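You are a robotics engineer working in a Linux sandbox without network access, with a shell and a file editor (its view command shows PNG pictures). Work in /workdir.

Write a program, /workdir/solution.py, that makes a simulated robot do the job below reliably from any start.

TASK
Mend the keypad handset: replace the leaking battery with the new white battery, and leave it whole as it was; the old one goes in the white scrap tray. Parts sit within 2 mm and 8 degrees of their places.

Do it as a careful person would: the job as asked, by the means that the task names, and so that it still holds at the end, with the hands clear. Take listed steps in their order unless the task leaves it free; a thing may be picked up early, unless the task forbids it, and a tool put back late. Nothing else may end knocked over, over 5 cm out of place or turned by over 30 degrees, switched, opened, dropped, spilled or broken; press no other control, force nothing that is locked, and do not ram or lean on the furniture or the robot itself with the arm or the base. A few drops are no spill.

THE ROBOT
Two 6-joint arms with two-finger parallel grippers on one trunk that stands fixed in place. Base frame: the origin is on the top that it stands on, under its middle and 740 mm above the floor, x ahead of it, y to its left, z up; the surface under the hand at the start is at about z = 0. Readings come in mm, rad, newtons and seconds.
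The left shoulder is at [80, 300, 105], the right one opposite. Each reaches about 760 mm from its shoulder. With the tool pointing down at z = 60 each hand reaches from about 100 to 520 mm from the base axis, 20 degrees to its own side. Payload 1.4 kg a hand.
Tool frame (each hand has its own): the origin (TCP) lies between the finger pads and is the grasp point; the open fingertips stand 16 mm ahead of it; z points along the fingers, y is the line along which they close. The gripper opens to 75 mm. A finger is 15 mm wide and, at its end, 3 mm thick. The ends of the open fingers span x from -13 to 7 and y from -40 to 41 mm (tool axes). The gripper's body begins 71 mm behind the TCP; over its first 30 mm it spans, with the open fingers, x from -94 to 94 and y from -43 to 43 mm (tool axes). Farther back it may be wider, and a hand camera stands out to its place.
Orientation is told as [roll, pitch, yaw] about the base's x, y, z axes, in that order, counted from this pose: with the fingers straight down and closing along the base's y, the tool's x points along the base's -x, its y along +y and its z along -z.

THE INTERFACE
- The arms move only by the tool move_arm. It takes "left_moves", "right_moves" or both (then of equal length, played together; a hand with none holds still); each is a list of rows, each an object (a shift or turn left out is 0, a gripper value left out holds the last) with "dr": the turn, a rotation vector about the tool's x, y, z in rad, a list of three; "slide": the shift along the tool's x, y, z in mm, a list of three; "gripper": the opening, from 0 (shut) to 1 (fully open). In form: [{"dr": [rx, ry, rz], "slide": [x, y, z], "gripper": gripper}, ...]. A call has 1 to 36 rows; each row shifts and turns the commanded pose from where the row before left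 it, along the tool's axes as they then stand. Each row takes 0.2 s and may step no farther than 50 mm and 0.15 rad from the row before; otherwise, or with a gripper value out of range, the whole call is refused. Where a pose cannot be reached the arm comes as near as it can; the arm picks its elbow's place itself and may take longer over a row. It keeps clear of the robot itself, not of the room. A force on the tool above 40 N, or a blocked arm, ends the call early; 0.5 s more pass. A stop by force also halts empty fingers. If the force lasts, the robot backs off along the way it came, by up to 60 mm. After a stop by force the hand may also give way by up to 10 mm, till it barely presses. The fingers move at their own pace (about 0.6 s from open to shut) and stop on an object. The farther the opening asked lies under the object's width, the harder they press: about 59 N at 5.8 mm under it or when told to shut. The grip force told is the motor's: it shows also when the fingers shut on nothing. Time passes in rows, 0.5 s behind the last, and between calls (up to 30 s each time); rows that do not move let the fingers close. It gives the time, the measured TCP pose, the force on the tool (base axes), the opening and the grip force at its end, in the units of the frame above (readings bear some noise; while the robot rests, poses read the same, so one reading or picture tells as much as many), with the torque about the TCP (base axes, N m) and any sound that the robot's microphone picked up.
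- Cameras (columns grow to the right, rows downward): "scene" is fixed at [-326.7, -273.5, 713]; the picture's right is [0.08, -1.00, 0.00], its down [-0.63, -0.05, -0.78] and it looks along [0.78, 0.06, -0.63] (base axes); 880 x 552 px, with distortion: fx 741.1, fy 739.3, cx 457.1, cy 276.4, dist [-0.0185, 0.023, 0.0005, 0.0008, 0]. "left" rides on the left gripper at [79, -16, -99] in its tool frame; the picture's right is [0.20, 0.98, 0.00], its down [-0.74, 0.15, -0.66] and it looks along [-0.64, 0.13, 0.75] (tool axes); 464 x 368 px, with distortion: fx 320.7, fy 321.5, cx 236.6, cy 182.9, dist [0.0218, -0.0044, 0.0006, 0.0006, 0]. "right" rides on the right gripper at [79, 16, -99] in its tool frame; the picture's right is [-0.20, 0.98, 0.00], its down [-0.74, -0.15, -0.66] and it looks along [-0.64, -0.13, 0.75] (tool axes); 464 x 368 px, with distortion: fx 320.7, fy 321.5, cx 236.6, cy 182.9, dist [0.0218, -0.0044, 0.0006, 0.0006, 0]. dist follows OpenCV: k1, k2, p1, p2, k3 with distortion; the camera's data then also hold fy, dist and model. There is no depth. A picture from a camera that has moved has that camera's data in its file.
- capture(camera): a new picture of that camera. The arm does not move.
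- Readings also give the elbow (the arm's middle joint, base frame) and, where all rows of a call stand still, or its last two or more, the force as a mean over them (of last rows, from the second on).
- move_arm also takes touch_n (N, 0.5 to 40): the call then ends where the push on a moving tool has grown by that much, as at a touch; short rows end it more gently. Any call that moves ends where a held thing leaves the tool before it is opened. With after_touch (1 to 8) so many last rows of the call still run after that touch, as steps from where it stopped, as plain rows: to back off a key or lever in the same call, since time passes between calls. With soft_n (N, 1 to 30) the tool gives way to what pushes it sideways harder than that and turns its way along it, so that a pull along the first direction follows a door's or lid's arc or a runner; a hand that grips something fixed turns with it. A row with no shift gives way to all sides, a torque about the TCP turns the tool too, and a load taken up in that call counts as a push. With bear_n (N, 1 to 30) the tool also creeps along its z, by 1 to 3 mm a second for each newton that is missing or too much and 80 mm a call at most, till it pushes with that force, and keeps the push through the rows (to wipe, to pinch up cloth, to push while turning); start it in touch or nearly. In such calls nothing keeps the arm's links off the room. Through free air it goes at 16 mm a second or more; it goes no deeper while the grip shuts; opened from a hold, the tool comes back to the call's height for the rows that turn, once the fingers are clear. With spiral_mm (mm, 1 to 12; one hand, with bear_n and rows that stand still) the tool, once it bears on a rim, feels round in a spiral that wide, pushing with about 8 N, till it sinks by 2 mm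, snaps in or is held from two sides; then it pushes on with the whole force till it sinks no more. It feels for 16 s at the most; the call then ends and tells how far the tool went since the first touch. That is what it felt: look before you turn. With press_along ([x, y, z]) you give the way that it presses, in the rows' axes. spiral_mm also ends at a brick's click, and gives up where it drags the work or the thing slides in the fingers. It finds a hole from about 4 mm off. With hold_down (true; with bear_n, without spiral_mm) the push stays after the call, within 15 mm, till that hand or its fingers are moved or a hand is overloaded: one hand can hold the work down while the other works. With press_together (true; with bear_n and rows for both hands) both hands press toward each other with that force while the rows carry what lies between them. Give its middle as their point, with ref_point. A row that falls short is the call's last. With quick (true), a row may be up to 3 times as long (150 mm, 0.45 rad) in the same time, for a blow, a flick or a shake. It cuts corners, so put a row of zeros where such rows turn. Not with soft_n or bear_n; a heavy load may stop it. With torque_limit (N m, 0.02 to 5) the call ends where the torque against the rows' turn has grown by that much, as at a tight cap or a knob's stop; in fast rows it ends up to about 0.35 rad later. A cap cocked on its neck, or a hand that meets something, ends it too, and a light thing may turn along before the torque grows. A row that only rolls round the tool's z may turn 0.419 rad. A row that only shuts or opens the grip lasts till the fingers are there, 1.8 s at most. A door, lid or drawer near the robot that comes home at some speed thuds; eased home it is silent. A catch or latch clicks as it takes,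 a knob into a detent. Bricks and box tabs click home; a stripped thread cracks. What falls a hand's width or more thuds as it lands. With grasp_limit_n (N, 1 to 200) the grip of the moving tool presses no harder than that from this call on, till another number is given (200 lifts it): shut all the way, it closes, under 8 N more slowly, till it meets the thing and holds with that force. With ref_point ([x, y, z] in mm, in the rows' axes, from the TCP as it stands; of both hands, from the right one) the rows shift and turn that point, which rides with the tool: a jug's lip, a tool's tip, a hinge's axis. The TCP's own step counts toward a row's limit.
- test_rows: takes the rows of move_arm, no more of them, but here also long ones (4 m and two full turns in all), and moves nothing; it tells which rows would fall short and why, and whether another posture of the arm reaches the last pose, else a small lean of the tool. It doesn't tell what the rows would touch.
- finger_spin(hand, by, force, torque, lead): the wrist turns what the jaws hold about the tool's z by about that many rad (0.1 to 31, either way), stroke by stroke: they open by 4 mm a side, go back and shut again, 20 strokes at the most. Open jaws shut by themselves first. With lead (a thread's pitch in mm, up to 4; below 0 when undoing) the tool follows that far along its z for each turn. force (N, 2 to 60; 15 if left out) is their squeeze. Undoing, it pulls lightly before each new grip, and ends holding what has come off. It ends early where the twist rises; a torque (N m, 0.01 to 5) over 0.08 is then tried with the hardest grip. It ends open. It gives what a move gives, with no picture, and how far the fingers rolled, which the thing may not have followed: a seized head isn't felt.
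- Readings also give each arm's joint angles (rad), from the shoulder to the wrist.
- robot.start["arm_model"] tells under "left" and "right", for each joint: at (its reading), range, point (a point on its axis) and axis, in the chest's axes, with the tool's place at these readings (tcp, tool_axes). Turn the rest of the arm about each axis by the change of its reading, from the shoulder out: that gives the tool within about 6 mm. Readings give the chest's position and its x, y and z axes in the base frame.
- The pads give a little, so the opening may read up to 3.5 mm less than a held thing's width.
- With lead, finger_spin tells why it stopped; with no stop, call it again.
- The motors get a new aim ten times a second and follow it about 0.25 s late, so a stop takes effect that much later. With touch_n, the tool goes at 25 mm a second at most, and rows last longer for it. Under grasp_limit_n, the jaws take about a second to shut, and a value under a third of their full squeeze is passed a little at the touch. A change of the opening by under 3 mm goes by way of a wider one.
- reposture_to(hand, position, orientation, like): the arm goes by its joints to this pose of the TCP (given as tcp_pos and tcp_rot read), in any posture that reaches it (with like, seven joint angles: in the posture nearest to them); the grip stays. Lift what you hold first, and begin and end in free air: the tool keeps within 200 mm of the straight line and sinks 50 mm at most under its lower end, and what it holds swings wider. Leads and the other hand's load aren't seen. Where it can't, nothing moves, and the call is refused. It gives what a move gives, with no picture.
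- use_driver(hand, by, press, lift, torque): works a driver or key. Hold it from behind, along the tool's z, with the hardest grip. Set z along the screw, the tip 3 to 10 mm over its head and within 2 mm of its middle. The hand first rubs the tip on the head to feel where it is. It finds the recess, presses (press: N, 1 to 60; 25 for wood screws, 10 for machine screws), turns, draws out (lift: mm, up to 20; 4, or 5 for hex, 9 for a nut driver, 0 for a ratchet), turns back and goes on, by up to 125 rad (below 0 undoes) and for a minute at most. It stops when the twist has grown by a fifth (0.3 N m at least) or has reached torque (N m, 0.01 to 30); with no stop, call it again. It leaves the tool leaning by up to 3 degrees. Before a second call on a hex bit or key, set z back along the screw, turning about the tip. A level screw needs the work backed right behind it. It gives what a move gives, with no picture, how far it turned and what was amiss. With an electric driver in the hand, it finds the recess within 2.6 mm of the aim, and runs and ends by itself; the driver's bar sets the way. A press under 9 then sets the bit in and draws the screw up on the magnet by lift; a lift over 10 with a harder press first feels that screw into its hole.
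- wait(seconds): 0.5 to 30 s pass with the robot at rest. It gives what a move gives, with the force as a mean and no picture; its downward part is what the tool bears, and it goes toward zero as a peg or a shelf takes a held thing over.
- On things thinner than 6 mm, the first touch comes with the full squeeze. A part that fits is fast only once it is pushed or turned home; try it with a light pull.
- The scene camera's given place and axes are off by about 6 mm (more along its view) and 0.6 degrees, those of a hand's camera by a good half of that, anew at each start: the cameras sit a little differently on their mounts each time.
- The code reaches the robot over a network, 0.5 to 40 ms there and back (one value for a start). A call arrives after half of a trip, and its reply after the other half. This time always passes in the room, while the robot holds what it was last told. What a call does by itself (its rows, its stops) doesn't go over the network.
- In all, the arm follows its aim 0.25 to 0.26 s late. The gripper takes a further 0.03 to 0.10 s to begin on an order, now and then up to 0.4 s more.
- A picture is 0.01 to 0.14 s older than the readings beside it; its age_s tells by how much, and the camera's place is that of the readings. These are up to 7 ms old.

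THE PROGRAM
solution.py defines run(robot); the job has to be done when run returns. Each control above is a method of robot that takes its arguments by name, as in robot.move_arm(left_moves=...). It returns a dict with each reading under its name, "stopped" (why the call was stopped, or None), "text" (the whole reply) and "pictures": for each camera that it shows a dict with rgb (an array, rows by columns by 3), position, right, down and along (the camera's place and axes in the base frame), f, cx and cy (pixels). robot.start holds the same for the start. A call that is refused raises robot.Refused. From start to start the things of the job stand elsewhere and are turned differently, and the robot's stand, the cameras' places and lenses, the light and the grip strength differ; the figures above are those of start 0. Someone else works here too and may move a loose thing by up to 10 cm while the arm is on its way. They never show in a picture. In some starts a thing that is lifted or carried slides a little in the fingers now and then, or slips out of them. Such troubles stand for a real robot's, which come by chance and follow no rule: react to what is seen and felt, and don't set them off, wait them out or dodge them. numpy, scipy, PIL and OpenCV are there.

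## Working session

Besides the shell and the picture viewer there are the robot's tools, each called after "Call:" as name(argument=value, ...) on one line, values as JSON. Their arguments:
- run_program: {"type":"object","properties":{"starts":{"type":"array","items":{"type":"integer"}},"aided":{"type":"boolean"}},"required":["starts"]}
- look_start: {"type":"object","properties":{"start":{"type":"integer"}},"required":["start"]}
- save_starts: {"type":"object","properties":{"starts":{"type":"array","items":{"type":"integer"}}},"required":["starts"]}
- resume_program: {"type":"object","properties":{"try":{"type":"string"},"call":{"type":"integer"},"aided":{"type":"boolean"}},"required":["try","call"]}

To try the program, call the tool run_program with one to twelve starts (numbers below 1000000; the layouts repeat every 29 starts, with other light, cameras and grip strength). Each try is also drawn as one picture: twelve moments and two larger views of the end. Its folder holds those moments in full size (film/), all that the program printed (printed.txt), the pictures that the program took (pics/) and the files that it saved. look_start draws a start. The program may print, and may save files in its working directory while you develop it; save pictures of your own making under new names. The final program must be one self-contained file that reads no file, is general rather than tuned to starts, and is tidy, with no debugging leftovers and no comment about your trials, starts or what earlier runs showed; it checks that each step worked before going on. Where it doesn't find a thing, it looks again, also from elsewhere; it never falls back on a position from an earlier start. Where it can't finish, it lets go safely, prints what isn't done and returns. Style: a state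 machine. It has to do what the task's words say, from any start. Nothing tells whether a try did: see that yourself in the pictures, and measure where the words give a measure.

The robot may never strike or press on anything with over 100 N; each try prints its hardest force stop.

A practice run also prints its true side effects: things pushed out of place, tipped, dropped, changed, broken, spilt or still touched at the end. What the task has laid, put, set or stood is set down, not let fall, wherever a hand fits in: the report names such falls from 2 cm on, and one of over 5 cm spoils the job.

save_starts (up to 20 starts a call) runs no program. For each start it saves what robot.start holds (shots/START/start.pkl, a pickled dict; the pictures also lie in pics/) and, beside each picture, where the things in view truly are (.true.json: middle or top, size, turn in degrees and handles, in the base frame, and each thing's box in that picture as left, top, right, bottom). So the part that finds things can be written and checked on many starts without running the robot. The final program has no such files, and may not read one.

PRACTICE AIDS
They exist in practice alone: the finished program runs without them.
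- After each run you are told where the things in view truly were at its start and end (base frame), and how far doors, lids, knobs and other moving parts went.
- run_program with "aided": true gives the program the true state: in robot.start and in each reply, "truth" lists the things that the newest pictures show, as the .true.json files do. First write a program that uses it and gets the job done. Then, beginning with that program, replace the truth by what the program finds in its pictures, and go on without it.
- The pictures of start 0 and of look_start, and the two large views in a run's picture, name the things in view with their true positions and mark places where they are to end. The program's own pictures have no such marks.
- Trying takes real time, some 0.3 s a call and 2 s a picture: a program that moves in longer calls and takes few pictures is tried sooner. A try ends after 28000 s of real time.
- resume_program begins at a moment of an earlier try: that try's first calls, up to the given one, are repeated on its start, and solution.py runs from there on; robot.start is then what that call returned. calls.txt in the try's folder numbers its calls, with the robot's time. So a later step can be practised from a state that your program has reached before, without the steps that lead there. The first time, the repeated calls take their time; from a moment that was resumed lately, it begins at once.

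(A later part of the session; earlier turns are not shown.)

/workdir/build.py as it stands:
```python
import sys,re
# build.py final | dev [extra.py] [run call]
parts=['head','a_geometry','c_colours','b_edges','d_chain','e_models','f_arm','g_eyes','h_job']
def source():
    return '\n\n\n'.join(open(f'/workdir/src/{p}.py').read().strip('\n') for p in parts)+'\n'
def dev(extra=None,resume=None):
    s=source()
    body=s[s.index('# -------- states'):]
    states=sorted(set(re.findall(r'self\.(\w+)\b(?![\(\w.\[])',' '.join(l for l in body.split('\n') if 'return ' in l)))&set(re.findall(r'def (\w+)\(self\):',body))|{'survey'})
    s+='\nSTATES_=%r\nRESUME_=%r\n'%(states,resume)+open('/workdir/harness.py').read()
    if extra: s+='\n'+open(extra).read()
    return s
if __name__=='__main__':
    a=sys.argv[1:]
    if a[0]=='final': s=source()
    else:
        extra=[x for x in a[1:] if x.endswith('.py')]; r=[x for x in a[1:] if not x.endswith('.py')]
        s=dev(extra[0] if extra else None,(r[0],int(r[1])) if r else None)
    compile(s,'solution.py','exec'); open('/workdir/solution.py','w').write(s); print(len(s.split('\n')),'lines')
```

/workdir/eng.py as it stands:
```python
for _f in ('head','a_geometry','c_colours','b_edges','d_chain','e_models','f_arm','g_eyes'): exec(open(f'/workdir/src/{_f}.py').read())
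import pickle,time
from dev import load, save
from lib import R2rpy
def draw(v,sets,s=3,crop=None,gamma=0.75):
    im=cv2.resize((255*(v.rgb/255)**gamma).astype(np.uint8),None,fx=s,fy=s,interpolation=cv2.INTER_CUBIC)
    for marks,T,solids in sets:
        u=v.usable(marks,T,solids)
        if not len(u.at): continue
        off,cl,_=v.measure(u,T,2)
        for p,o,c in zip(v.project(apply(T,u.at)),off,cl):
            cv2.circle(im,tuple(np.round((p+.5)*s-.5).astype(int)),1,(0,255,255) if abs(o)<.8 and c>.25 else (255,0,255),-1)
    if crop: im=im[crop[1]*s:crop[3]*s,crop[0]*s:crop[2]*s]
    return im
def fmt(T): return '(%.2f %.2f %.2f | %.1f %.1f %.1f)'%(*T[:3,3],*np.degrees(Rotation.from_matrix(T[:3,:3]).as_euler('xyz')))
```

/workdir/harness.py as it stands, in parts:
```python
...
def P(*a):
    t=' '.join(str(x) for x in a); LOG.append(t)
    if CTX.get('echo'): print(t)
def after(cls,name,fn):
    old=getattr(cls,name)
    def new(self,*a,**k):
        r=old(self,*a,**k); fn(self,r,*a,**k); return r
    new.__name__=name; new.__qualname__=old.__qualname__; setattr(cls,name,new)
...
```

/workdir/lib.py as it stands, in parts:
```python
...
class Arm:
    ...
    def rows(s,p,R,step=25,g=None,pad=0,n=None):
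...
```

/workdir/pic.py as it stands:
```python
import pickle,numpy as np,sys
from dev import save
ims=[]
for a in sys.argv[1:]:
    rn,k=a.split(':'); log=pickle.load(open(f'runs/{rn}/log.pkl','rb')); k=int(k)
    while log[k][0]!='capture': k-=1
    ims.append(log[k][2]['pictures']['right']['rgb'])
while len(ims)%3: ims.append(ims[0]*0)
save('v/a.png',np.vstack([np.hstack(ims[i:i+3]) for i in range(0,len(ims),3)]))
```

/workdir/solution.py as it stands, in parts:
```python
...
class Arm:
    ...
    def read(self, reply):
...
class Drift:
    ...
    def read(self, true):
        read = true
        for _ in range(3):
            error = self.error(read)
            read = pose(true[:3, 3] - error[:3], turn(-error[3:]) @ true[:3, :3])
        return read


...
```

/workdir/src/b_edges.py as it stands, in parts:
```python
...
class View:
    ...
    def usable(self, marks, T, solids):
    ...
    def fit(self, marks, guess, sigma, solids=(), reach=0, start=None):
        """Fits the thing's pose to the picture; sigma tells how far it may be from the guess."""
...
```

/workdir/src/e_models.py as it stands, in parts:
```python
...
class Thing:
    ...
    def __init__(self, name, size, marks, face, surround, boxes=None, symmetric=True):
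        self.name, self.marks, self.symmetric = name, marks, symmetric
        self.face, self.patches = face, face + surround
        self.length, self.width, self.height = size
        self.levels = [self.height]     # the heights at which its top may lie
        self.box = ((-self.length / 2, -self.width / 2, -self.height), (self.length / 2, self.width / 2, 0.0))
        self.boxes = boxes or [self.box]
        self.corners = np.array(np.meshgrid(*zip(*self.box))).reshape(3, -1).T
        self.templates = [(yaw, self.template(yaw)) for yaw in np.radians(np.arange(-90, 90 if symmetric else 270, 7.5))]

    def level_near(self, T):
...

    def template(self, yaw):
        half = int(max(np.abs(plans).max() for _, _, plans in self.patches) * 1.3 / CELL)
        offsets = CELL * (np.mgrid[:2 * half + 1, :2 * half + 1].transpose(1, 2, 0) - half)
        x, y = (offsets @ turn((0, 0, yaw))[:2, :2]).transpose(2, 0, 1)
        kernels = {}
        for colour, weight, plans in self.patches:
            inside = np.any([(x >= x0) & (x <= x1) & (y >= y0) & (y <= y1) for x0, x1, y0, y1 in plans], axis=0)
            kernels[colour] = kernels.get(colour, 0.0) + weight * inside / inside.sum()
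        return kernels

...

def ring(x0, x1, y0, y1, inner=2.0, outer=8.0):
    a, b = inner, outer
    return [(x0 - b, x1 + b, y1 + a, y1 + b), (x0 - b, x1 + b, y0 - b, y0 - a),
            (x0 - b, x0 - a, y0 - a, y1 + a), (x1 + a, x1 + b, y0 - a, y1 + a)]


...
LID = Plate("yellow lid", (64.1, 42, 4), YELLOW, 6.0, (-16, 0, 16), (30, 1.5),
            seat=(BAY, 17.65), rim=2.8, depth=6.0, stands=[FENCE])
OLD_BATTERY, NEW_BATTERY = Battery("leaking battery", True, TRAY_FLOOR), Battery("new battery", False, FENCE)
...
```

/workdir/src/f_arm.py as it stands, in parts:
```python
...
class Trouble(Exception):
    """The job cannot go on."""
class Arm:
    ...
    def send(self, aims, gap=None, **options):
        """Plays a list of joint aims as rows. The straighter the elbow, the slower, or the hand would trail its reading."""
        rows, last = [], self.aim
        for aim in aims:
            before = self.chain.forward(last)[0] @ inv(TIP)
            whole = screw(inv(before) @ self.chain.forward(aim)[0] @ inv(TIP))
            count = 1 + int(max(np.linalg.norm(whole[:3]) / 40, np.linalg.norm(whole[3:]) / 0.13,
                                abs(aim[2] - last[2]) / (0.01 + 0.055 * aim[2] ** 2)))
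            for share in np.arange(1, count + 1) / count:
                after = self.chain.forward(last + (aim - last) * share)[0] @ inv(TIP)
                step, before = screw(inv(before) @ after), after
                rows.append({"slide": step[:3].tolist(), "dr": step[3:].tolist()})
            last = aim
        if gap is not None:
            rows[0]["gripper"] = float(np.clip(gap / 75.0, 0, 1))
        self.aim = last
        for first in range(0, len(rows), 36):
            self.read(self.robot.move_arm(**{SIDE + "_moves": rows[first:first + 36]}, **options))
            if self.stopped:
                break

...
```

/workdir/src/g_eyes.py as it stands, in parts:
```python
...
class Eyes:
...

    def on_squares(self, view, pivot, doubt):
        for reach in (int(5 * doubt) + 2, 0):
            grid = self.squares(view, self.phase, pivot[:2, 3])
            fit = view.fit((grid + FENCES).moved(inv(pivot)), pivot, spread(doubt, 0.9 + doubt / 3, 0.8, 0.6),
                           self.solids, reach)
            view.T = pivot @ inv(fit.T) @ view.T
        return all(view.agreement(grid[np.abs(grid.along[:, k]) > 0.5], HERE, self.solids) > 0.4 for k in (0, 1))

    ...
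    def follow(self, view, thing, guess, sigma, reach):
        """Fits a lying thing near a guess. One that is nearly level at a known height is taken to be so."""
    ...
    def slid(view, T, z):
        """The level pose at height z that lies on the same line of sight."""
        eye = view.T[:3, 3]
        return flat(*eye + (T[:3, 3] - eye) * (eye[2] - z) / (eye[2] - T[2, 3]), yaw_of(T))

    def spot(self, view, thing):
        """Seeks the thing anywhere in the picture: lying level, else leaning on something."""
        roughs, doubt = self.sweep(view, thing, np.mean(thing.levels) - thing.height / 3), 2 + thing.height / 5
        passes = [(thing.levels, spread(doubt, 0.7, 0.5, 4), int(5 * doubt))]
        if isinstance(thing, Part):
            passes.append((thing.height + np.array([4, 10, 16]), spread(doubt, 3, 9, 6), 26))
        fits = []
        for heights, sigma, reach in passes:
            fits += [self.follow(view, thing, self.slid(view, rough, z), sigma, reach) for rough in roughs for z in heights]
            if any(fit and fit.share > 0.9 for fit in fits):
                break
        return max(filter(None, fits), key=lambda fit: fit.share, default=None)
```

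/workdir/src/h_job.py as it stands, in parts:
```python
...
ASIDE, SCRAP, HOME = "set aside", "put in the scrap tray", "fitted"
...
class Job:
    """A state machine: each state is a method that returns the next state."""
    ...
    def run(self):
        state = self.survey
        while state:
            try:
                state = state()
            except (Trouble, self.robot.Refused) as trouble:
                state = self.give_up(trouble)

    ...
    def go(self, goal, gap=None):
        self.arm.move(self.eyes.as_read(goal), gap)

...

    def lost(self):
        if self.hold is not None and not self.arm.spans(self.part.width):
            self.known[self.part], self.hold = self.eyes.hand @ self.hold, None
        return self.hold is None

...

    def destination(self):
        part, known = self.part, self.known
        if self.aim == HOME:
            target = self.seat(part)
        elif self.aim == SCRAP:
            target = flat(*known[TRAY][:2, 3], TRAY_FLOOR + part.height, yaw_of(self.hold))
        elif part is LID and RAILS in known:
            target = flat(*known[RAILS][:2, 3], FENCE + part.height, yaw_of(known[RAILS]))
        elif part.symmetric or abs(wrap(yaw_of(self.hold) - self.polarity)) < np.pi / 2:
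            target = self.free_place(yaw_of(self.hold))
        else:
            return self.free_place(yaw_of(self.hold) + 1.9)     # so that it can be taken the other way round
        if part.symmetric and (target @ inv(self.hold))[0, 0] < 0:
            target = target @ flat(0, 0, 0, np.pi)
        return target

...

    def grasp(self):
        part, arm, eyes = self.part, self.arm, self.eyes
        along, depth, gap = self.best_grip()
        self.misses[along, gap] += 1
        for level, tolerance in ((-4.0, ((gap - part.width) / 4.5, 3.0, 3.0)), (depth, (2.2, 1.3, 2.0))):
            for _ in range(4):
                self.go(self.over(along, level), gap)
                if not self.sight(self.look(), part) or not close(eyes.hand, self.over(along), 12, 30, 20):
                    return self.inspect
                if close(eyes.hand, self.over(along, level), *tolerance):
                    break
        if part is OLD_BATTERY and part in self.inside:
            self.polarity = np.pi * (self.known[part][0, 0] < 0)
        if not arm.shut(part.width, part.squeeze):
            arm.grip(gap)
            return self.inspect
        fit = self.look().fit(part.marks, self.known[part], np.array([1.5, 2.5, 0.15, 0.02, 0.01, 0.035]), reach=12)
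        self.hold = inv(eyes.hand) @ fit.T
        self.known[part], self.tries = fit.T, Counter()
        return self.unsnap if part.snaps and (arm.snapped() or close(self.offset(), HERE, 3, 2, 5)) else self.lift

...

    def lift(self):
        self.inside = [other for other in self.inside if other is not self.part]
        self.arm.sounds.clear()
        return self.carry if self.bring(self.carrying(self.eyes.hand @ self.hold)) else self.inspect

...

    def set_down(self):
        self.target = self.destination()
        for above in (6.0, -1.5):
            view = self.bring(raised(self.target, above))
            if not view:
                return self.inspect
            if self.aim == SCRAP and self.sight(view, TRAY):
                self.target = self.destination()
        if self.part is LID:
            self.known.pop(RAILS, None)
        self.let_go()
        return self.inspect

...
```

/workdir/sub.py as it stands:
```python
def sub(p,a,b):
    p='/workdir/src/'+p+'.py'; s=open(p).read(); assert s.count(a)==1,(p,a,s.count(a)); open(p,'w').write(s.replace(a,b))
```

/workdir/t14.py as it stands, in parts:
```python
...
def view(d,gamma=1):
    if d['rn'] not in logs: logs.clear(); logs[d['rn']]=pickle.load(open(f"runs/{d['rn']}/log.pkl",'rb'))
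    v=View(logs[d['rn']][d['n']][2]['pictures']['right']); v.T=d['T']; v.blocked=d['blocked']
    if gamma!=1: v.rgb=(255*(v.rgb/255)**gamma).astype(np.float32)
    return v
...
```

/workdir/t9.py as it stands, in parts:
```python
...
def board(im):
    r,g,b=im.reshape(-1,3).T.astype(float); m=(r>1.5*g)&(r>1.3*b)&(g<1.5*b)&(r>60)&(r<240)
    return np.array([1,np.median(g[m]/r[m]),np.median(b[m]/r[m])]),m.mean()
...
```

```bash
cd /workdir && python pic.py 032_start73:126 032_start73:128 032_start73:130 032_start73:132 032_start73:134 032_start73:136; cat replay.py; sed -n 1,200p harness.py
```

```text
# replays a try offline with the current sources; keeps views
import sys,pickle,build,os
from dev import save
def replay(rn,start_call=None,stop=None,echo=False,onlook=None,own=False,extra=None):
    log=pickle.load(open(f'/workdir/runs/{rn}/log.pkl','rb'))
    class Done(BaseException): pass
    class R:
        class Refused(Exception): pass
        def __init__(s): s.i=start_call or 0; s.start=log[0][2]
        def __getattr__(s,name):
            def call(**k):
                s.i+=1
                if s.i>=len(log) or (stop and s.i>stop) or log[s.i][0]!=name: raise Done
                return log[s.i][2]
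            return call
    G={}; exec(build.dev(extra,(rn,start_call) if start_call else None),G)
    G['CTX'].update(keep=True,echo=True)
    if not echo: G['print']=lambda *a,**k: None
    if onlook: G['CTX']['onlook']=onlook
    try: G['run'](R())
    except Done: pass
    G['views']={k+(start_call or 0):v for k,v in G['CTX'].get('views',{}).items()}; G['job']=G['CTX']['job']
    exec(open('/workdir/eng.py').read().split('from lib import R2rpy')[1],G); G['save']=save
    G.pop('print',None) if 0 else None; return {k:v for k,v in G.items() if k not in ('print','__builtins__')}

# ================= development harness
import pickle, time, os, sys, traceback
np.set_printoptions(precision=2, suppress=True, linewidth=200)
def fmt(T): return '(%.2f %.2f %.2f | %.1f %.1f %.1f)'%(*T[:3,3],*np.degrees(Rotation.from_matrix(T[:3,:3]).as_euler('xyz')))
class Rec:
    def __init__(s,robot):
        s.robot=robot; s.start=robot.start; s.Refused=robot.Refused; s.log=[('start',{},robot.start)]; s.n=0; s.pics=0
    def __getattr__(s,name):
        def call(**k):
            r=getattr(s.robot,name)(**k); s.log.append((name,k,r)); s.n+=1; s.pics+=name=='capture'; return r
        return call
LOG=[]; CTX={}
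def P(*a):
    t=' '.join(str(x) for x in a); LOG.append(t)
    if CTX.get('echo'): print(t)
def after(cls,name,fn):
    old=getattr(cls,name)
    def new(self,*a,**k):
        r=old(self,*a,**k); fn(self,r,*a,**k); return r
    new.__name__=name; new.__qualname__=old.__qualname__; setattr(cls,name,new)
def _read(a,r,reply):
    ex=[l for l in reply['text'].split('\n') if not l.startswith(('t:','left_','right_','chest','right joints','stops so far'))]
    CTX['t']=reply.get('t')
    if ex or reply['stopped']: P('      >>',reply['stopped'],' / '.join(ex)[:300])
after(Arm,'read',_read)
def _move(a,r,goal,*x,**k):
    d=a.pose[:3,3]-goal[:3,3]; P('    move miss',d,np.degrees(rotvec(a.pose@inv(goal))),'F',a.force,'gap',a.gap)
after(Arm,'move',_move)
for _n in ('push','shift','grip','rub'): after(Arm,_n,lambda a,r,*x,_n=_n,**k: P('   ',_n,str(x).replace('array','').replace('np.float64',''),{a:b for a,b in k.items() if a!='at'} or '',fmt(CTX['job'].eyes.hand),'F',a.force,'gap',a.gap))
def _fit(v,r,marks,*a,**k): CTX.setdefault('fits',[]).append((marks,r))
after(View,'fit',_fit)
def _look(j,v):
    CTX['view']=v; CTX.setdefault('views',{})[CTX['rec'].n]=v if CTX.get('keep') else None
    s='  look#%d'%CTX['rec'].n+('' if getattr(v,'placed',0) else ' UNPLACED')+' hand '+fmt(j.eyes.hand)
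    s+=' d%.1f%s'%(np.linalg.norm((j.eyes.hand-CTX['guess'])[:3,3]),'' if len(j.eyes.drift.places) and (j.eyes.drift.places[-1]==j.eyes.drift.last).all() else '?')
    if j.hold is not None:
        f=([Fit(0,0,0)]+[f for m,f in CTX['fits'] if m is j.part.marks])[-1]
        s+=' hold %s %.2f/%d'%(fmt(j.hold),f.share,f.seen)
        if j.aim==HOME: s+=' hs(%.1f %.1f %.1f) err '%(*j.handset[:2,3],np.degrees(yaw_of(j.handset)))+fmt(j.offset())
        elif j.target is not None: s+=' err '+fmt(inv(j.target)@j.known[j.part])
    CTX['fits']=[]; P(s)
    if 'onlook' in CTX: CTX['onlook'](j,v)
after(Job,'look',_look)
after(Eyes,'look',lambda e,v: CTX.update(guess=e.hand))
def _sight(j,r,view,thing,*a,**k):
    fs=[f for m,f in CTX['fits'] if m is thing.marks]
    tr=[t for t in CTX['rec'].log[-1][2].get('truth',[]) if isinstance(t,dict) and t.get('name','').split()[-1]==thing.name.split()[-1] and (t['name'][0]==thing.name[0] or 'tray' in t['name'])]
    if tr and 'centre' in tr[0] and (not r or tr[0].get('tilt',0)>2): P('    truth',np.array(tr[0]['centre'])-(360,-160,9.3),tr[0].get('yaw'),tr[0].get('tilt'))
    P('    sight',thing.name,r,fmt(j.known[thing]) if thing in j.known else None,' '.join('%.2f/%d'%(f.share,f.seen) for f in fs[:8])); CTX['fits']=[]
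after(Job,'sight',_sight)
def snapshot(j,name):
    things={v:k for k,v in globals().items() if isinstance(v,Thing)}
    class Pk(pickle.Pickler):
        def persistent_id(s,o):
            if isinstance(o,Thing): return things[o]
            if isinstance(o,type) and o in (Drift,Fit): return o.__name__
            if o is CTX['rec']: return 'rec'
            if o is j.arm: return 'arm'
    import io; b=io.BytesIO()
    d={k:v for k,v in j.__dict__.items() if k not in('arm','eyes','survey') and not isinstance(v,View)}
    Pk(b).dump((name,d,{k:v for k,v in j.eyes.__dict__.items()},{k:v for k,v in j.arm.__dict__.items() if k!='chain'},j.arm.chain.__dict__))
    return b.getvalue()
def restore(rec,blob):
    import io
    j=Job.__new__(Job); j.arm=Arm.__new__(Arm); j.eyes=Eyes.__new__(Eyes); j.arm.chain=Chain.__new__(Chain)
    class Up(pickle.Unpickler):
        def persistent_load(s,k): return rec if k=='rec' else j.arm if k=='arm' else globals()[k]
    name,d,e,a,c=Up(io.BytesIO(blob)).load()
    j.__dict__.update(d); j.eyes.__dict__.update(e); j.arm.__dict__.update(a); j.arm.chain.__dict__.update(c)
    return j,name
SNAPS={}
def _state(name):
    old=getattr(Job,name)
    def new(j):
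        n=CTX['rec'].n+CTX.get('offset',0)
        P('== %s [%s] call %d t=%s'%(name,j.steps[0][0].name+' '+j.steps[0][1] if j.steps else '',n,CTX.get('t')))
        CTX['path'].append(name)
        SNAPS.setdefault(n,snapshot(j,name)); return old(j)
    new.__name__=name; setattr(Job,name,new)
for _n in STATES_:
    if hasattr(Job,_n): _state(_n)
def run(robot):
    rec=CTX['rec']=Rec(robot); t0=time.time(); CTX['path']=[]
    try:
        if RESUME_:
            j,name=restore(rec,pickle.load(open('/workdir/runs/%s/snaps.pkl'%RESUME_[0],'rb'))[RESUME_[1]]); CTX['offset']=RESUME_[1]
            setattr(j,'survey',getattr(j,name))
        else: j=Job(rec)
        CTX['job']=j
        if 'experiment' in globals(): experiment(j)
        else: j.run()
    except Exception:
        P(traceback.format_exc()); print(traceback.format_exc()[-600:])
    finally:
        if not CTX.get('echo'):
            open('trace.txt','w').write('\n'.join(LOG)+'\n')
            pickle.dump(rec.log,open('log.pkl','wb')); pickle.dump(SNAPS,open('snaps.pkl','wb'))
        print('calls',rec.n,'pics',rec.pics,'real %.0f'%(time.time()-t0),'t',CTX.get('t'),'states',len(CTX['path']),'grasps',CTX['path'].count('grasp'))
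if hasattr(Job,'best_grip'): after(Job,'best_grip',lambda j,r: P('    plan',np.array(r),'' if abs(r[0])<1 and r[1]==j.part.depth and r[2]==j.part.width+14 else '>> GRIP %s %s'%(np.array(r),fmt(j.known[j.part]))))
```

View /workdir/v/a.png

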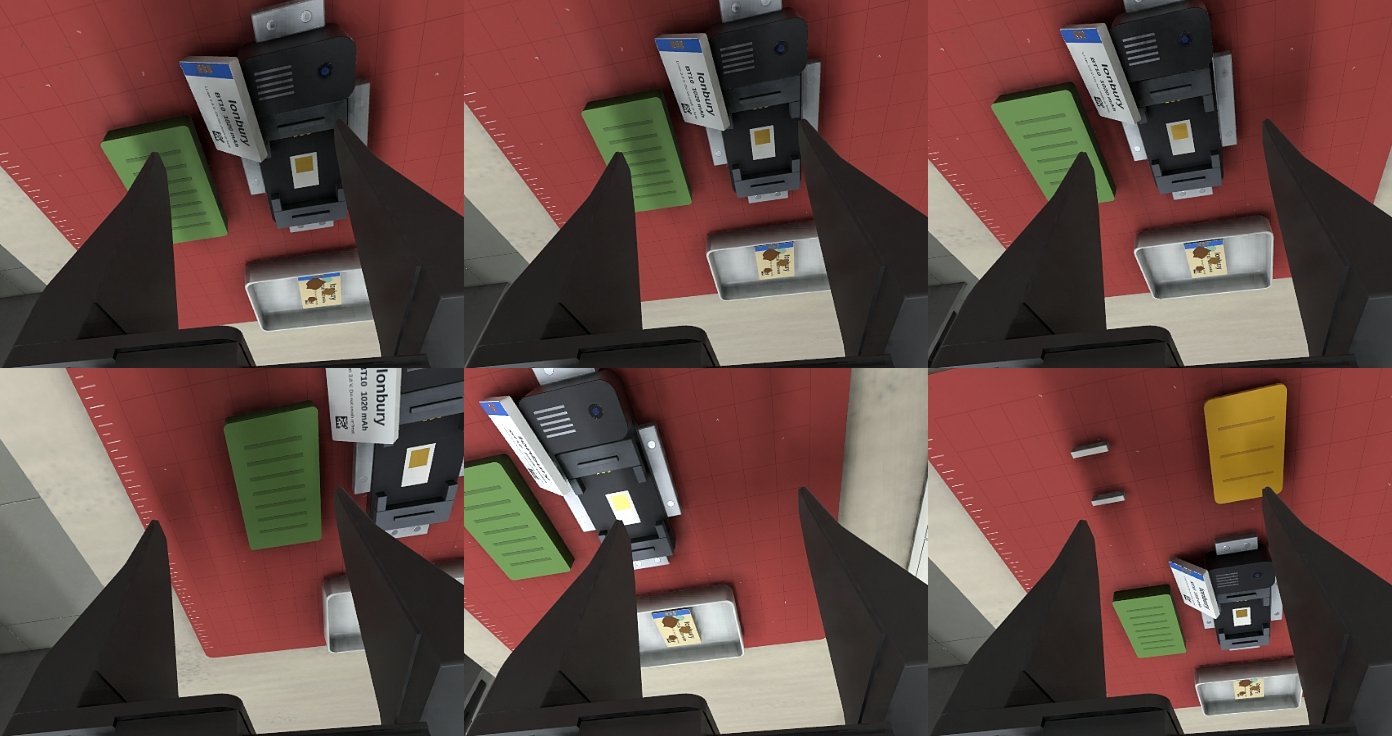

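```bash
cd /workdir && cat src/b_edges.py src/d_chain.py
```

```text
# ---------------------------------------------------------------- fitting outlines to pictures

STEP, DARK_LINE, LIGHT_LINE, GRID_LINE = range(4)
CELL, CELLS = 2.0, 281                             # the raster on which things are sought
RASTER = CELL * (np.mgrid[:CELLS, :CELLS].reshape(2, -1).T - CELLS // 2)
FAINT = np.array([0.045, 0.035, 0.06, 0.015])      # contrast that counts half, for each kind of mark


class Marks:
    """Sample points on the edges and lines of a thing, in the thing's frame.

    Each has a direction, a kind and the colour found on its left. A point on the rim of a wall
    also has the way down that wall, so that it is used only where the wall does not confuse it.
    """

    FIELDS = ("at", "along", "kind", "colour", "wall", "width")

    def __init__(self, at, along, kind, colour, wall=0.0, width=0.0):
        self.at, self.along = np.asarray(at, float), np.asarray(along, float)
        for name, value in zip(self.FIELDS[2:], (kind, colour, wall, width)):
            setattr(self, name, np.broadcast_to(value, len(self.at)))

    def __add__(self, other):
        return Marks(*(np.concatenate([getattr(self, k), getattr(other, k)]) for k in self.FIELDS))

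    def __getitem__(self, pick):
        return Marks(*(getattr(self, k)[pick] for k in self.FIELDS))

    def moved(self, T):
        return Marks(apply(T, self.at), self.along @ T[:3, :3].T, self.kind, self.colour, self.wall, self.width)


def joined(marks):
    marks = list(marks)
    return sum(marks[1:], marks[0])


def line(a, b, kind, colour, wall=0.0, width=0.0, pitch=2.0, margin=1.0):
    a, b = np.array(a, float), np.array(b, float)
    length = np.linalg.norm(b - a)
    along = (b - a) / length
    s = np.linspace(margin, length - margin, max(1, int((length - 2 * margin) / pitch) + 1))
    return Marks(a + s[:, None] * along, np.tile(along, (len(s), 1)), kind, colour, wall, width)


def outline(x0, x1, y0, y1, z, colour, wall=0.0, corner=1.0, sides="ESWN"):
    """The straight stretches of a rectangle's rim: E is its end at x1, W at x0, N its side at y1."""
    ends = {"E": ((x1, y0), (x1, y1)), "N": ((x1, y1), (x0, y1)),
            "W": ((x0, y1), (x0, y0)), "S": ((x0, y0), (x1, y0))}
    return joined(line((*ends[k][0], z), (*ends[k][1], z), STEP, colour, wall, margin=corner) for k in sides)


def hidden(points, eye, solids):
    """Which points are screened from the eye by one of the solids, each (pose, low corner, high corner)."""
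    out = np.zeros(len(points), bool)
    for T, low, high in solids:
        back = inv(T)
        p, ray = apply(back, points), apply(back, eye) - apply(back, points)
        ray = np.where(np.abs(ray) < 1e-9, 1e-9, ray)
        a, b = (np.array(low) - p) / ray, (np.array(high) - p) / ray
        enter, leave = np.minimum(a, b).max(1), np.maximum(a, b).min(1)
        out |= (leave > np.maximum(enter, 0.3 / np.linalg.norm(ray, axis=1))) & (enter < 1)
    return out


class Fit:
    def __init__(self, T, share, seen):
        self.T, self.share, self.seen = T, share, seen


class View:
    """One picture with its lens and the pose of its camera."""

    def __init__(self, picture):
        self.rgb = picture["rgb"].astype(np.float32)
        self.height, self.width = self.rgb.shape[:2]
        self.f = np.array([picture["f"], picture.get("fy", picture["f"])])
        self.c = np.array([picture["cx"], picture["cy"]])
        self.dist = np.array(picture.get("dist", np.zeros(5)), float)
        u, _, v = np.linalg.svd(np.array([picture["right"], picture["down"], picture["along"]], float).T)
        self.T = pose(picture["position"], u @ v)
        self.blocked = np.zeros((self.height, self.width), np.uint8)
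        self.colours = colour_maps(self.rgb)
        self.placed = False

    def project(self, points):
        X = apply(inv(self.T), points)
        x, y = (X[:, :2] / np.maximum(X[:, 2:], 1.0)).clip(-2, 2).T
        k1, k2, p1, p2, k3 = self.dist
        r2 = x * x + y * y
        k = 1 + r2 * (k1 + r2 * (k2 + r2 * k3))
        return np.c_[x * k + 2 * p1 * x * y + p2 * (r2 + 2 * x * x),
                     y * k + p1 * (r2 + 2 * y * y) + 2 * p2 * x * y] * self.f + self.c

    def on_plane(self, pixels, z):
        K = np.array([[self.f[0], 0, self.c[0]], [0, self.f[1], self.c[1]], [0, 0, 1]])
        n = cv2.undistortPoints(np.asarray(pixels, float).reshape(-1, 1, 2), K, self.dist).reshape(-1, 2)
        rays = np.c_[n, np.ones(len(n))] @ self.T[:3, :3].T
        return self.T[:3, 3] + rays * ((z - self.T[2, 3]) / np.minimum(rays[:, 2], -1e-3))[:, None]

    def shows(self, points, border=3):
        uv = self.project(points)
        inside = ((uv > border) & (uv < np.array([self.width, self.height]) - 1 - border)).all(1)
        inside &= apply(inv(self.T), points)[:, 2] > 10
        column, row = np.rint(uv * inside[:, None]).astype(int).T
        return inside & (self.blocked[row, column] == 0)

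    def block(self, points):
        """Leaves out what lies behind the body with these corners."""
        hull = cv2.convexHull(self.project(points).astype(np.int32))
        cv2.fillConvexPoly(self.blocked, hull, 1)
        cv2.polylines(self.blocked, [hull], True, 1, 5)

    def from_above(self, colours, z):
        """Colour maps as seen on a level plane over the board, and where they are known."""
        points = np.c_[RASTER, np.full(len(RASTER), z)]
        known = self.shows(points) & (np.linalg.norm(points - self.T[:3, 3], axis=1) < 420)
        uv = self.project(points).reshape(CELLS, CELLS, 2)
        return {c: self.sample(self.colours[c], uv) for c in colours}, known.reshape(CELLS, CELLS)

    @staticmethod
    def sample(image, uv):
        uv = uv.astype(np.float32)
        return cv2.remap(image, uv[..., 0], uv[..., 1], cv2.INTER_LINEAR, borderMode=cv2.BORDER_REPLICATE)

    def colour_at(self, colour, points):
        return self.sample(self.colours[colour], self.project(points)[None])[0]

    def frames(self, marks, T):
        """Each mark's pixel, the unit vectors along it and to its outer side, and pixels per millimetre."""
        at, along = apply(T, marks.at), marks.along @ T[:3, :3].T
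        uv = self.project(at)
        tangent = self.project(at + 0.1 * along) - uv
        tangent /= np.linalg.norm(tangent, axis=1, keepdims=True) + 1e-12
        normal = np.c_[-tangent[:, 1], tangent[:, 0]]
        scale = ((self.project(at + 0.1 * np.cross(along, T[:3, 2])) - uv) * normal).sum(1) * 10
        return uv, tangent, normal, np.abs(scale)

    def usable(self, marks, T, solids):
        at = apply(T, marks.at)
        ok = self.shows(at) & ~hidden(at + 0.3 * T[:3, 2], self.T[:3, 3], solids)
        uv, _, normal, _ = self.frames(marks, T)
        wall = ((self.project(at - marks.wall[:, None] * T[:3, 2]) - uv) * normal).sum(1)
        rim = (wall < 0.6) | (wall > 3.5)
        foot = wall < -3.5
        return marks[ok & np.where(marks.wall < 0, foot, rim)]

    def profiles(self, marks, T, reach):
        """How much the picture looks like each mark at offsets across it, in half pixels."""
        uv, tangent, normal, scale = self.frames(marks, T)
        pad = 12
        offsets = np.arange(-2 * reach - pad, 2 * reach + pad + 1) * 0.5
        across = uv[:, None] + offsets[None, :, None] * normal[:, None]
        stretch = np.where(marks.kind == GRID_LINE, 1.5, 0.8)[:, None, None] * tangent[:, None]
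        rgb = np.mean([self.sample(self.rgb, across + k * stretch) for k in (-2, -1, 0, 1, 2)], axis=0)
        rgb = gaussian_filter1d(rgb, 1.0, axis=1)
        count = len(offsets) - 2 * pad
        index = np.arange(count)[None] + pad
        rows = np.arange(len(uv))[:, None]
        step = np.linalg.norm(rgb[rows, index + 1] - rgb[rows, index - 1], axis=2) / 1.7
        level = rgb.max(2)
        gap = np.clip(np.round(marks.width * scale + 3), 4, pad).astype(int)[:, None]
        left, middle, right = level[rows, index - gap], level[rows, index], level[rows, index + gap]
        bump = (left + right) / 2 - middle
        bump = np.where((marks.kind == LIGHT_LINE)[:, None], -bump, bump)
        plain = np.abs(left - right) < 2 * bump + 1
        raw = np.where((marks.kind == STEP)[:, None], step, bump) / (level.mean(1, keepdims=True) + 30)
        gate = np.ones_like(raw)
        for colour in np.unique(marks.colour):
            pick = marks.colour == colour
            gate[pick] = self.sample(self.colours[colour], across[pick])[:, pad - 5:pad - 5 + count]
        gate *= plain | (marks.kind == STEP)[:, None]
        strength = np.maximum(raw, 0)
        return raw, gate * strength / (strength + FAINT[marks.kind][:, None]), normal

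    def gains(self, marks, T, normal):
        """Pixels that each mark moves across itself for each of the six ways the thing can move."""
        uv = self.project(apply(T, marks.at))
        columns = []
        for k, size in enumerate((0.05,) * 3 + (0.0005,) * 3):
            moved = self.project(apply(T @ unscrew(np.eye(6)[k] * size), marks.at))
            columns.append(((moved - uv) * normal).sum(1) / size)
        return np.array(columns).T

    def measure(self, marks, T, reach):
        """The offset in pixels of the best edge near each mark, and how clear it is."""
        raw, score, normal = self.profiles(marks, T, reach)
        offsets = np.arange(-2 * reach, 2 * reach + 1) * 0.5
        peak = np.zeros(raw.shape, bool)
        peak[:, 1:-1] = (raw[:, 1:-1] >= raw[:, :-2]) & (raw[:, 1:-1] > raw[:, 2:])
        best = (peak * score * np.maximum(raw, 0) * np.exp(-0.5 * (offsets / (0.6 * reach)) ** 2)).argmax(1)
        best = best.clip(1, len(offsets) - 2)
        rows = np.arange(len(best))
        a, b, c = raw[rows, best - 1], raw[rows, best], raw[rows, best + 1]
        fine = (0.5 * (a - c) / np.minimum(a - 2 * b + c, -1e-9)).clip(-1, 1)
        return offsets[best] + 0.5 * fine, (peak * score)[rows, best], normal

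    def agreement(self, marks, T, solids):
        """The share of the marks in view that lie on something like them."""
        use = self.usable(marks, T, solids) if len(marks.at) else marks
        if len(use.at) < 20:
            return 0.0
        offset, clear, _ = self.measure(use, T, 2)
        return float(np.mean((np.abs(offset) < 0.8) & (clear > 0.25)))

    def search(self, marks, T, sigma, reach):
        """The pose, within about sigma of T, at which the most marks lie on something like them."""
        _, score, normal = self.profiles(marks, T, reach)
        gains = self.gains(marks, T, normal) * sigma * 2
        rows = np.arange(len(score))[:, None]
        dice = np.random.default_rng(0)
        mean, root = np.zeros(6), np.eye(6)
        for blur in (5.0, 4.0, 3.0, 2.5, 2.0, 1.5, 1.0):
            soft = np.pad(gaussian_filter1d(score, blur, axis=1), ((0, 0), (1, 1)))
            tries = mean + dice.standard_normal((700, 6)) @ root.T
            tries[0] = mean
            index = np.rint(gains @ tries.T + 2 * reach + 1).astype(int).clip(0, soft.shape[1] - 1)
            value = soft[rows, index].mean(0) - 0.002 * (tries ** 2).sum(1)
            elite = tries[np.argsort(-value)[:30]]
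            mean = elite[:8].mean(0)
            root = np.linalg.cholesky((elite - mean).T @ (elite - mean) / len(elite) * 1.3 + 1e-6 * np.eye(6))
        return T @ unscrew(mean * sigma)

    def fit(self, marks, guess, sigma, solids=(), reach=0, start=None):
        """Fits the thing's pose to the picture; sigma tells how far it may be from the guess."""
        T = guess if start is None else start
        use = self.usable(marks, T, solids)
        if len(use.at) < 20:
            return Fit(guess, 0.0, 0)
        if reach:
            T = self.search(use, T, sigma, reach)
        if reach > 10:
            T = self.search(use, T, sigma * 6 / reach, 8)
        share = 0.0
        for span, cut in ((4, 3.0), (3, 1.8), (2, 1.2), (2, 1.0)):
            use = self.usable(marks, T, solids)
            if len(use.at) < 20:
                return Fit(guess, 0.0, 0)
            offset, clear, normal = self.measure(use, T, span)
            gains = self.gains(use, T, normal)
            away = screw(inv(guess) @ T)
            change = np.zeros(6)
            for _ in range(4):
                rest = offset - gains @ change
                weight = 2.0 * clear ** 2 * np.maximum(0, 1 - (rest / cut) ** 2) ** 2
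                change = np.linalg.solve((gains.T * weight) @ gains + np.diag(sigma ** -2.0),
                                         (gains.T * weight) @ offset - away / sigma ** 2)
            T = T @ unscrew(change)
            share = float(np.mean((np.abs(offset - gains @ change) < 0.8) & (clear > 0.25)))
        return Fit(T, share, len(use.at))
# ---------------------------------------------------------------- the arm's joints

SIDE = "right"
DOWN = np.diag([-1.0, 1.0, -1.0])       # tool axes with the fingers straight down
TIP = pose((0, 0, 16), DOWN)            # the hand's frame: between the fingertips, x ahead and z up


class Chain:
    """Kinematics of one arm, from the model that the robot gives at the start."""

    def __init__(self, start):
        model = start["arm_model"][SIDE]
        chest = pose(start["chest position"], np.array(start["chest axes"], float).T)
        real = [k for k, axis in enumerate(model["axis"]) if np.any(axis)]
        axes = np.array(model["axis"], float)[real] @ chest[:3, :3].T
        self.axes = axes / np.linalg.norm(axes, axis=1, keepdims=True)
        self.points = apply(chest, np.array(model["point"], float)[real])
        self.rest = np.array(model["at"], float)[real]
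        self.low, self.high = np.array(model["range"], float)[real].T
        u, _, v = np.linalg.svd(np.array(model["tool_axes"], float).T)
        self.real, self.hand = real, chest @ pose(model["tcp"], u @ v) @ TIP

    def forward(self, q):
        """The hand's pose at these joint angles, and how it moves with each of them."""
        T, frames = np.eye(4), []
        for axis, point, angle in zip(self.axes, self.points, q - self.rest):
            frames.append((T[:3, :3] @ axis, apply(T, point)))
            R = turn(axis * angle)
            T = T @ pose(point - R @ point, R)
        T = T @ self.hand
        return T, np.array([np.r_[np.cross(axis, T[:3, 3] - point), axis] for axis, point in frames]).T

    def solve(self, goal, q):
        """The joint angles near q that bring the hand to the goal, or None."""
        q = np.array(q, float)
        for _ in range(25):
            T, J = self.forward(q)
            miss = np.r_[goal[:3, 3] - T[:3, 3], rotvec(goal @ inv(T))]
            if np.abs(miss[:3]).max() < 1e-3 and np.abs(miss[3:]).max() < 1e-6:
                return q
            step = np.linalg.lstsq(J, miss, rcond=None)[0]
            q += step * min(1.0, 0.4 / np.abs(step).max())
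        return None

    def within(self, q, margin):
        return q is not None and bool(np.all((q > self.low + margin) & (q < self.high - margin)))
```

```bash
cd /workdir && python build.py final && awk 'length>120{print FILENAME": "FNR": "length}' src/*.py; python -m pyflakes solution.py 2>&1 | head; python - <<'EOF'
import re,collections
s=open('/workdir/solution.py').read()
c=collections.Counter(re.findall(r'[A-Za-z_]\w*',s))
import ast
names=set()
for n in ast.walk(ast.parse(s)):
    if isinstance(n,(ast.FunctionDef,ast.ClassDef)): names.add(n.name)
    if isinstance(n,ast.Name) and isinstance(n.ctx,ast.Store): names.add(n.id)
    if isinstance(n,ast.Attribute) and isinstance(n.ctx,ast.Store): names.add(n.attr)
    if isinstance(n,ast.arg): names.add(n.arg)
print([n for n in names if c[n]<2])
EOF
```

```text
1369 lines
src/e_models.py: 66: 121
src/f_arm.py: 43: 124
src/g_eyes.py: 228: 124
python3.13: No module named pyflakes
['on_plane', '__add__', '__getitem__']
```

```bash
cd /workdir && grep -n "start=" src/*.py; cat > e2.py <<'EOF'
from sub import sub
s=open('src/b_edges.py').read()
a=s.index('    def on_plane'); b=s.index('    def shows')
open('src/b_edges.py','w').write(s[:a]+s[b:])
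sub('b_edges','solids=(), reach=0, start=None):','solids=(), reach=0):')
sub('b_edges','        T = guess if start is None else start\n','        T = guess\n')
sub('b_edges','''        share = 0.0
        for span''','''        for span''')
sub('b_edges','''class Fit:
    def __init__(self, T, share, seen):
        self.T, self.share, self.seen = T, share, seen
''','''class Fit:
    """A fitted pose, the share of the marks that lie on something like them there, and how many were in view."""

    def __init__(self, T, share, seen):
        self.T, self.share, self.seen = T, share, seen
''')
sub('b_edges','''    def usable(self, marks, T, solids):
''','''    def usable(self, marks, T, solids):
        """The marks that the camera can see clearly."""
''')
sub('e_models','''        self.templates = [(yaw, self.template(yaw)) for yaw in np.radians(np.arange(-90, 90 if symmetric else 270, 7.5))]
''','''        yaws = np.radians(np.arange(-90, 90 if symmetric else 270, 7.5))
        self.templates = [(yaw, self.template(yaw)) for yaw in yaws]
''')
sub('e_models','''    def template(self, yaw):
''','''    def template(self, yaw):
        """For each colour, where on the raster it speaks for or against the thing."""
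''')
sub('e_models','''def ring(x0, x1, y0, y1, inner=2.0, outer=8.0):
''','''def ring(x0, x1, y0, y1, inner=2.0, outer=8.0):
    """Four strips round a rectangle."""
''')
sub('f_arm','"""Plays a list of joint aims as rows. The straighter the elbow, the slower, or the hand would trail its reading."""',
 '"""Plays joint aims as rows. The straighter the elbow, the slower, or the hand would trail its reading."""')
sub('g_eyes','''            fits += [self.follow(view, thing, self.slid(view, rough, z), sigma, reach) for rough in roughs for z in heights]
''','''            fits += [self.follow(view, thing, self.slid(view, rough, z), sigma, reach)
                     for rough in roughs for z in heights]
''')
sub('g_eyes','''    def on_squares(self, view, pivot, doubt):
''','''    def on_squares(self, view, pivot, doubt):
        """Moves the camera till the squares fit. Tells whether the lines of both directions do."""
''')
sub('h_job','''            except (Trouble, self.robot.Refused) as trouble:''','''            except (Trouble, self.robot.Refused, np.linalg.LinAlgError) as trouble:''')
sub('h_job','''    def grasp(self):
''','''    def grasp(self):
        """Brings the open fingers down beside the part, correcting by sight, and shuts them."""
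''')
sub('h_job','''    def lift(self):
''','''    def lift(self):
        """Raises the held part clear of all on the board."""
''')
sub('h_job','''    def set_down(self):
''','''    def set_down(self):
        """Lowers the part till it rests on its place, and lets go."""
''')
sub('h_job','''    def lost(self):
''','''    def lost(self):
        """Whether the fingers are empty."""
''')
sub('h_job','''    def destination(self):
''','''    def destination(self):
        """The pose in which the held part is to lie."""
''')
EOF
python e2.py && python build.py final && awk 'length>120{print FILENAME": "FNR": "length}' src/*.py
cat > x5.py <<'EOF'
# forced troubles, by start number
N=int(os.getcwd().split('start')[-1]); N_=N%5
def _trouble(name,part,times):
    old=getattr(Job,name)
    def new(j):
        if j.part is part and CTX.get('thrown',0)<times:
            CTX['thrown']=CTX.get('thrown',0)+1; P('      >> FORCED trouble in',name); raise Trouble('test')
        return old(j)
    setattr(Job,name,new)
if N_==0: _trouble('carry',NEW_BATTERY,1)
if N_==1: _trouble('enter',NEW_BATTERY,1)
if N_==2: _trouble('carry',LID,2)
if N_==3: after(Job,'unsnap',lambda j,r: None); after(Job,'set_down',lambda j,r: setattr(j,'polarity',np.pi) if j.part is OLD_BATTERY else None)
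if N_==4:
    _bg=Job.best_grip
    def _n(j):
        r=_bg(j)
        if j.aim==HOME and j.pickups[j.part]==(1 if j.part is NEW_BATTERY else 2): r=(12.0*(-1)**len(j.steps),)+r[1:]
        return r
    Job.best_grip=_n
EOF
python build.py dev x5.py
```

```text
src/b_edges.py:224:    def fit(self, marks, guess, sigma, solids=(), reach=0, start=None):
1375 lines
1499 lines
```

Call:
run_program(starts=[85,86,87,88,89], aided=true)

```text
start 85: the program ran to its end; ended at 143 s after 120 calls; force stops 0; side effects: none; picture: runs/033_start85/film.png
truly, at the start (base frame, mm): new white battery middle [220.0, -240.0, 19.0], turned 0.0 degrees; green battery cover middle [375.0, -160.0, 23.0], turned 0.0 degrees; scrap top [510.0, -160.0, 13.0], turned 0.0 degrees; battery change leaflet middle [419.0, 162.0, 133.0], turned 15.0 degrees; red work board middle [360.0, -180.0, 8.0], turned 0.0 degrees; keypad handset middle [360.0, -160.0, 19.0], turned 0.0 degrees; white scrap tray middle [510.0, -160.0, 19.0], turned 0.0 degrees; yellow polishing cloth middle [789.0, 108.0, 16.0]
truly, at the end (base frame, mm): new white battery middle [474.0, -251.0, 12.0], turned 0.0 degrees; yellow sealing lid middle [221.0, -150.0, 18.0], turned 0.0 degrees; green battery cover middle [374.0, -241.0, 15.0], turned 0.0 degrees; leaking battery middle [510.0, -160.0, 16.0], turned 0.0 degrees; scrap top [510.0, -160.0, 13.0], turned 0.0 degrees; battery change leaflet middle [419.0, 162.0, 133.0], turned 15.0 degrees; white scrap tray middle [510.0, -160.0, 19.0], turned 0.0 degrees; red work board middle [360.0, -180.0, 8.0], turned 0.0 degrees; keypad handset middle [360.0, -160.0, 19.0], turned 0.0 degrees; yellow polishing cloth middle [789.0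, 108.0, 16.0]
Stopped: test. Not done: new battery fitted, yellow lid fitted, green cover fitted, leaking battery put in the scrap tray.
calls 120 pics 51 real 297 t 142.6 states 29 grasps 4

start 86: the program ran to its end; ended at 150 s after 125 calls; force stops 0; side effects: none; picture: runs/033_start86/film.png
truly, at the start (base frame, mm): new white battery middle [220.0, -240.0, 19.0], turned 0.0 degrees; green battery cover middle [375.0, -160.0, 23.0], turned 0.0 degrees; scrap top [510.0, -160.0, 13.0], turned 0.0 degrees; red work board middle [360.0, -180.0, 8.0], turned 0.0 degrees; keypad handset middle [360.0, -160.0, 19.0], turned 0.0 degrees; battery change leaflet middle [419.0, 145.0, 133.0], turned -13.0 degrees; white scrap tray middle [510.0, -160.0, 19.0], turned 0.0 degrees
truly, at the end (base frame, mm): new white battery middle [294.0, -221.0, 12.0], turned 0.0 degrees; yellow sealing lid middle [219.0, -150.0, 18.0], turned 0.0 degrees; green battery cover middle [374.0, -240.0, 15.0], turned 0.0 degrees; leaking battery middle [511.0, -158.0, 16.0], turned 0.0 degrees; scrap top [510.0, -160.0, 13.0], turned 0.0 degrees; keypad handset middle [360.0, -160.0, 19.0], turned 0.0 degrees; red work board middle [360.0, -180.0, 8.0], turned 0.0 degrees; battery change leaflet middle [419.0, 145.0, 133.0], turned -13.0 degrees; white scrap tray middle [510.0, -160.0, 19.0], turned 0.0 degrees
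Stopped: test. Not done: new battery fitted, yellow lid fitted, green cover fitted, leaking battery put in the scrap tray.
calls 125 pics 53 real 309 t 149.6 states 31 grasps 4

start 87: the program ran to its end; ended at 83 s after 64 calls; force stops 0; side effects: none; picture: runs/033_start87/film.png
truly, at the start (base frame, mm): new white battery middle [220.0, -240.0, 19.0], turned 0.0 degrees; green battery cover middle [375.0, -160.0, 23.0], turned 0.0 degrees; scrap top [510.0, -160.0, 13.0], turned 0.0 degrees; red work board middle [360.0, -180.0, 8.0], turned 0.0 degrees; keypad handset middle [360.0, -160.0, 19.0], turned 0.0 degrees; battery change leaflet middle [376.0, 128.0, 133.0], turned -10.0 degrees; white scrap tray middle [510.0, -160.0, 19.0], turned 0.0 degrees; yellow polishing cloth middle [789.0, 108.0, 16.0]
truly, at the end (base frame, mm): new white battery middle [220.0, -240.0, 19.0], turned 0.0 degrees; yellow sealing lid middle [373.0, -160.0, 26.0], turned 1.0 degrees; green battery cover middle [374.0, -241.0, 15.0], turned 0.0 degrees; scrap top [510.0, -160.0, 13.0], turned 0.0 degrees; keypad handset middle [360.0, -160.0, 19.0], turned 0.0 degrees; red work board middle [360.0, -180.0, 8.0], turned 0.0 degrees; battery change leaflet middle [376.0, 128.0, 133.0], turned -10.0 degrees; white scrap tray middle [510.0, -160.0, 19.0], turned 0.0 degrees; yellow polishing cloth middle [789.0, 108.0, 16.0]
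Stopped: test. Not done: yellow lid set aside, leaking battery put in the scrap tray, new battery fitted, yellow lid fitted, green cover fitted.
calls 64 pics 25 real 185 t 83.2 states 14 grasps 2

start 88: the program ran to its end; ended at 242 s after 214 calls; force stops 0; side effects: none; picture: runs/033_start88/film.png
truly, at the start (base frame, mm): new white battery middle [220.0, -240.0, 19.0], turned 0.0 degrees; green battery cover middle [375.0, -160.0, 23.0], turned 0.0 degrees; scrap top [510.0, -160.0, 13.0], turned 0.0 degrees; red work board middle [360.0, -180.0, 8.0], turned 0.0 degrees; keypad handset middle [360.0, -160.0, 19.0], turned 0.0 degrees; white scrap tray middle [510.0, -160.0, 19.0], turned 0.0 degrees; battery change leaflet middle [295.0, 110.0, 133.0], turned 3.0 degrees
truly, at the end (base frame, mm): green battery cover middle [375.0, -160.0, 23.0], turned 0.0 degrees; leaking battery middle [511.0, -160.0, 16.0], turned -1.0 degrees; scrap top [510.0, -160.0, 13.0], turned 0.0 degrees; white scrap tray middle [510.0, -160.0, 19.0], turned 0.0 degrees; keypad handset middle [360.0, -160.0, 19.0], turned 0.0 degrees; red work board middle [360.0, -180.0, 8.0], turned 0.0 degrees; battery change leaflet middle [295.0, 110.0, 133.0], turned 3.0 degrees; yellow polishing cloth middle [789.0, 108.0, 16.0]
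calls 214 pics 87 real 464 t 241.8 states 57 grasps 7

start 89: the program ran to its end; ended at 292 s after 267 calls; force stops 0; side effects: none; picture: runs/033_start89/film.png
truly, at the start (base frame, mm): new white battery middle [220.0, -240.0, 19.0], turned 0.0 degrees; green battery cover middle [375.0, -160.0, 23.0], turned 0.0 degrees; scrap top [510.0, -160.0, 13.0], turned 0.0 degrees; battery change leaflet middle [404.0, 148.0, 133.0], turned 0.0 degrees; red work board middle [360.0, -180.0, 8.0], turned 0.0 degrees; keypad handset middle [360.0, -160.0, 19.0], turned 0.0 degrees; white scrap tray middle [510.0, -160.0, 19.0], turned 0.0 degrees; yellow polishing cloth middle [789.0, 108.0, 16.0]
truly, at the end (base frame, mm): green battery cover middle [374.0, -160.0, 23.0], turned 0.0 degrees; leaking battery middle [511.0, -162.0, 16.0], turned 0.0 degrees; scrap top [510.0, -160.0, 13.0], turned 0.0 degrees; white scrap tray middle [510.0, -160.0, 19.0], turned 0.0 degrees; battery change leaflet middle [404.0, 148.0, 133.0], turned 0.0 degrees; keypad handset middle [360.0, -160.0, 19.0], turned 0.0 degrees; red work board middle [360.0, -180.0, 8.0], turned 0.0 degrees; yellow polishing cloth middle [789.0, 108.0, 16.0]
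calls 267 pics 111 real 550 t 292.3 states 73 grasps 10
```

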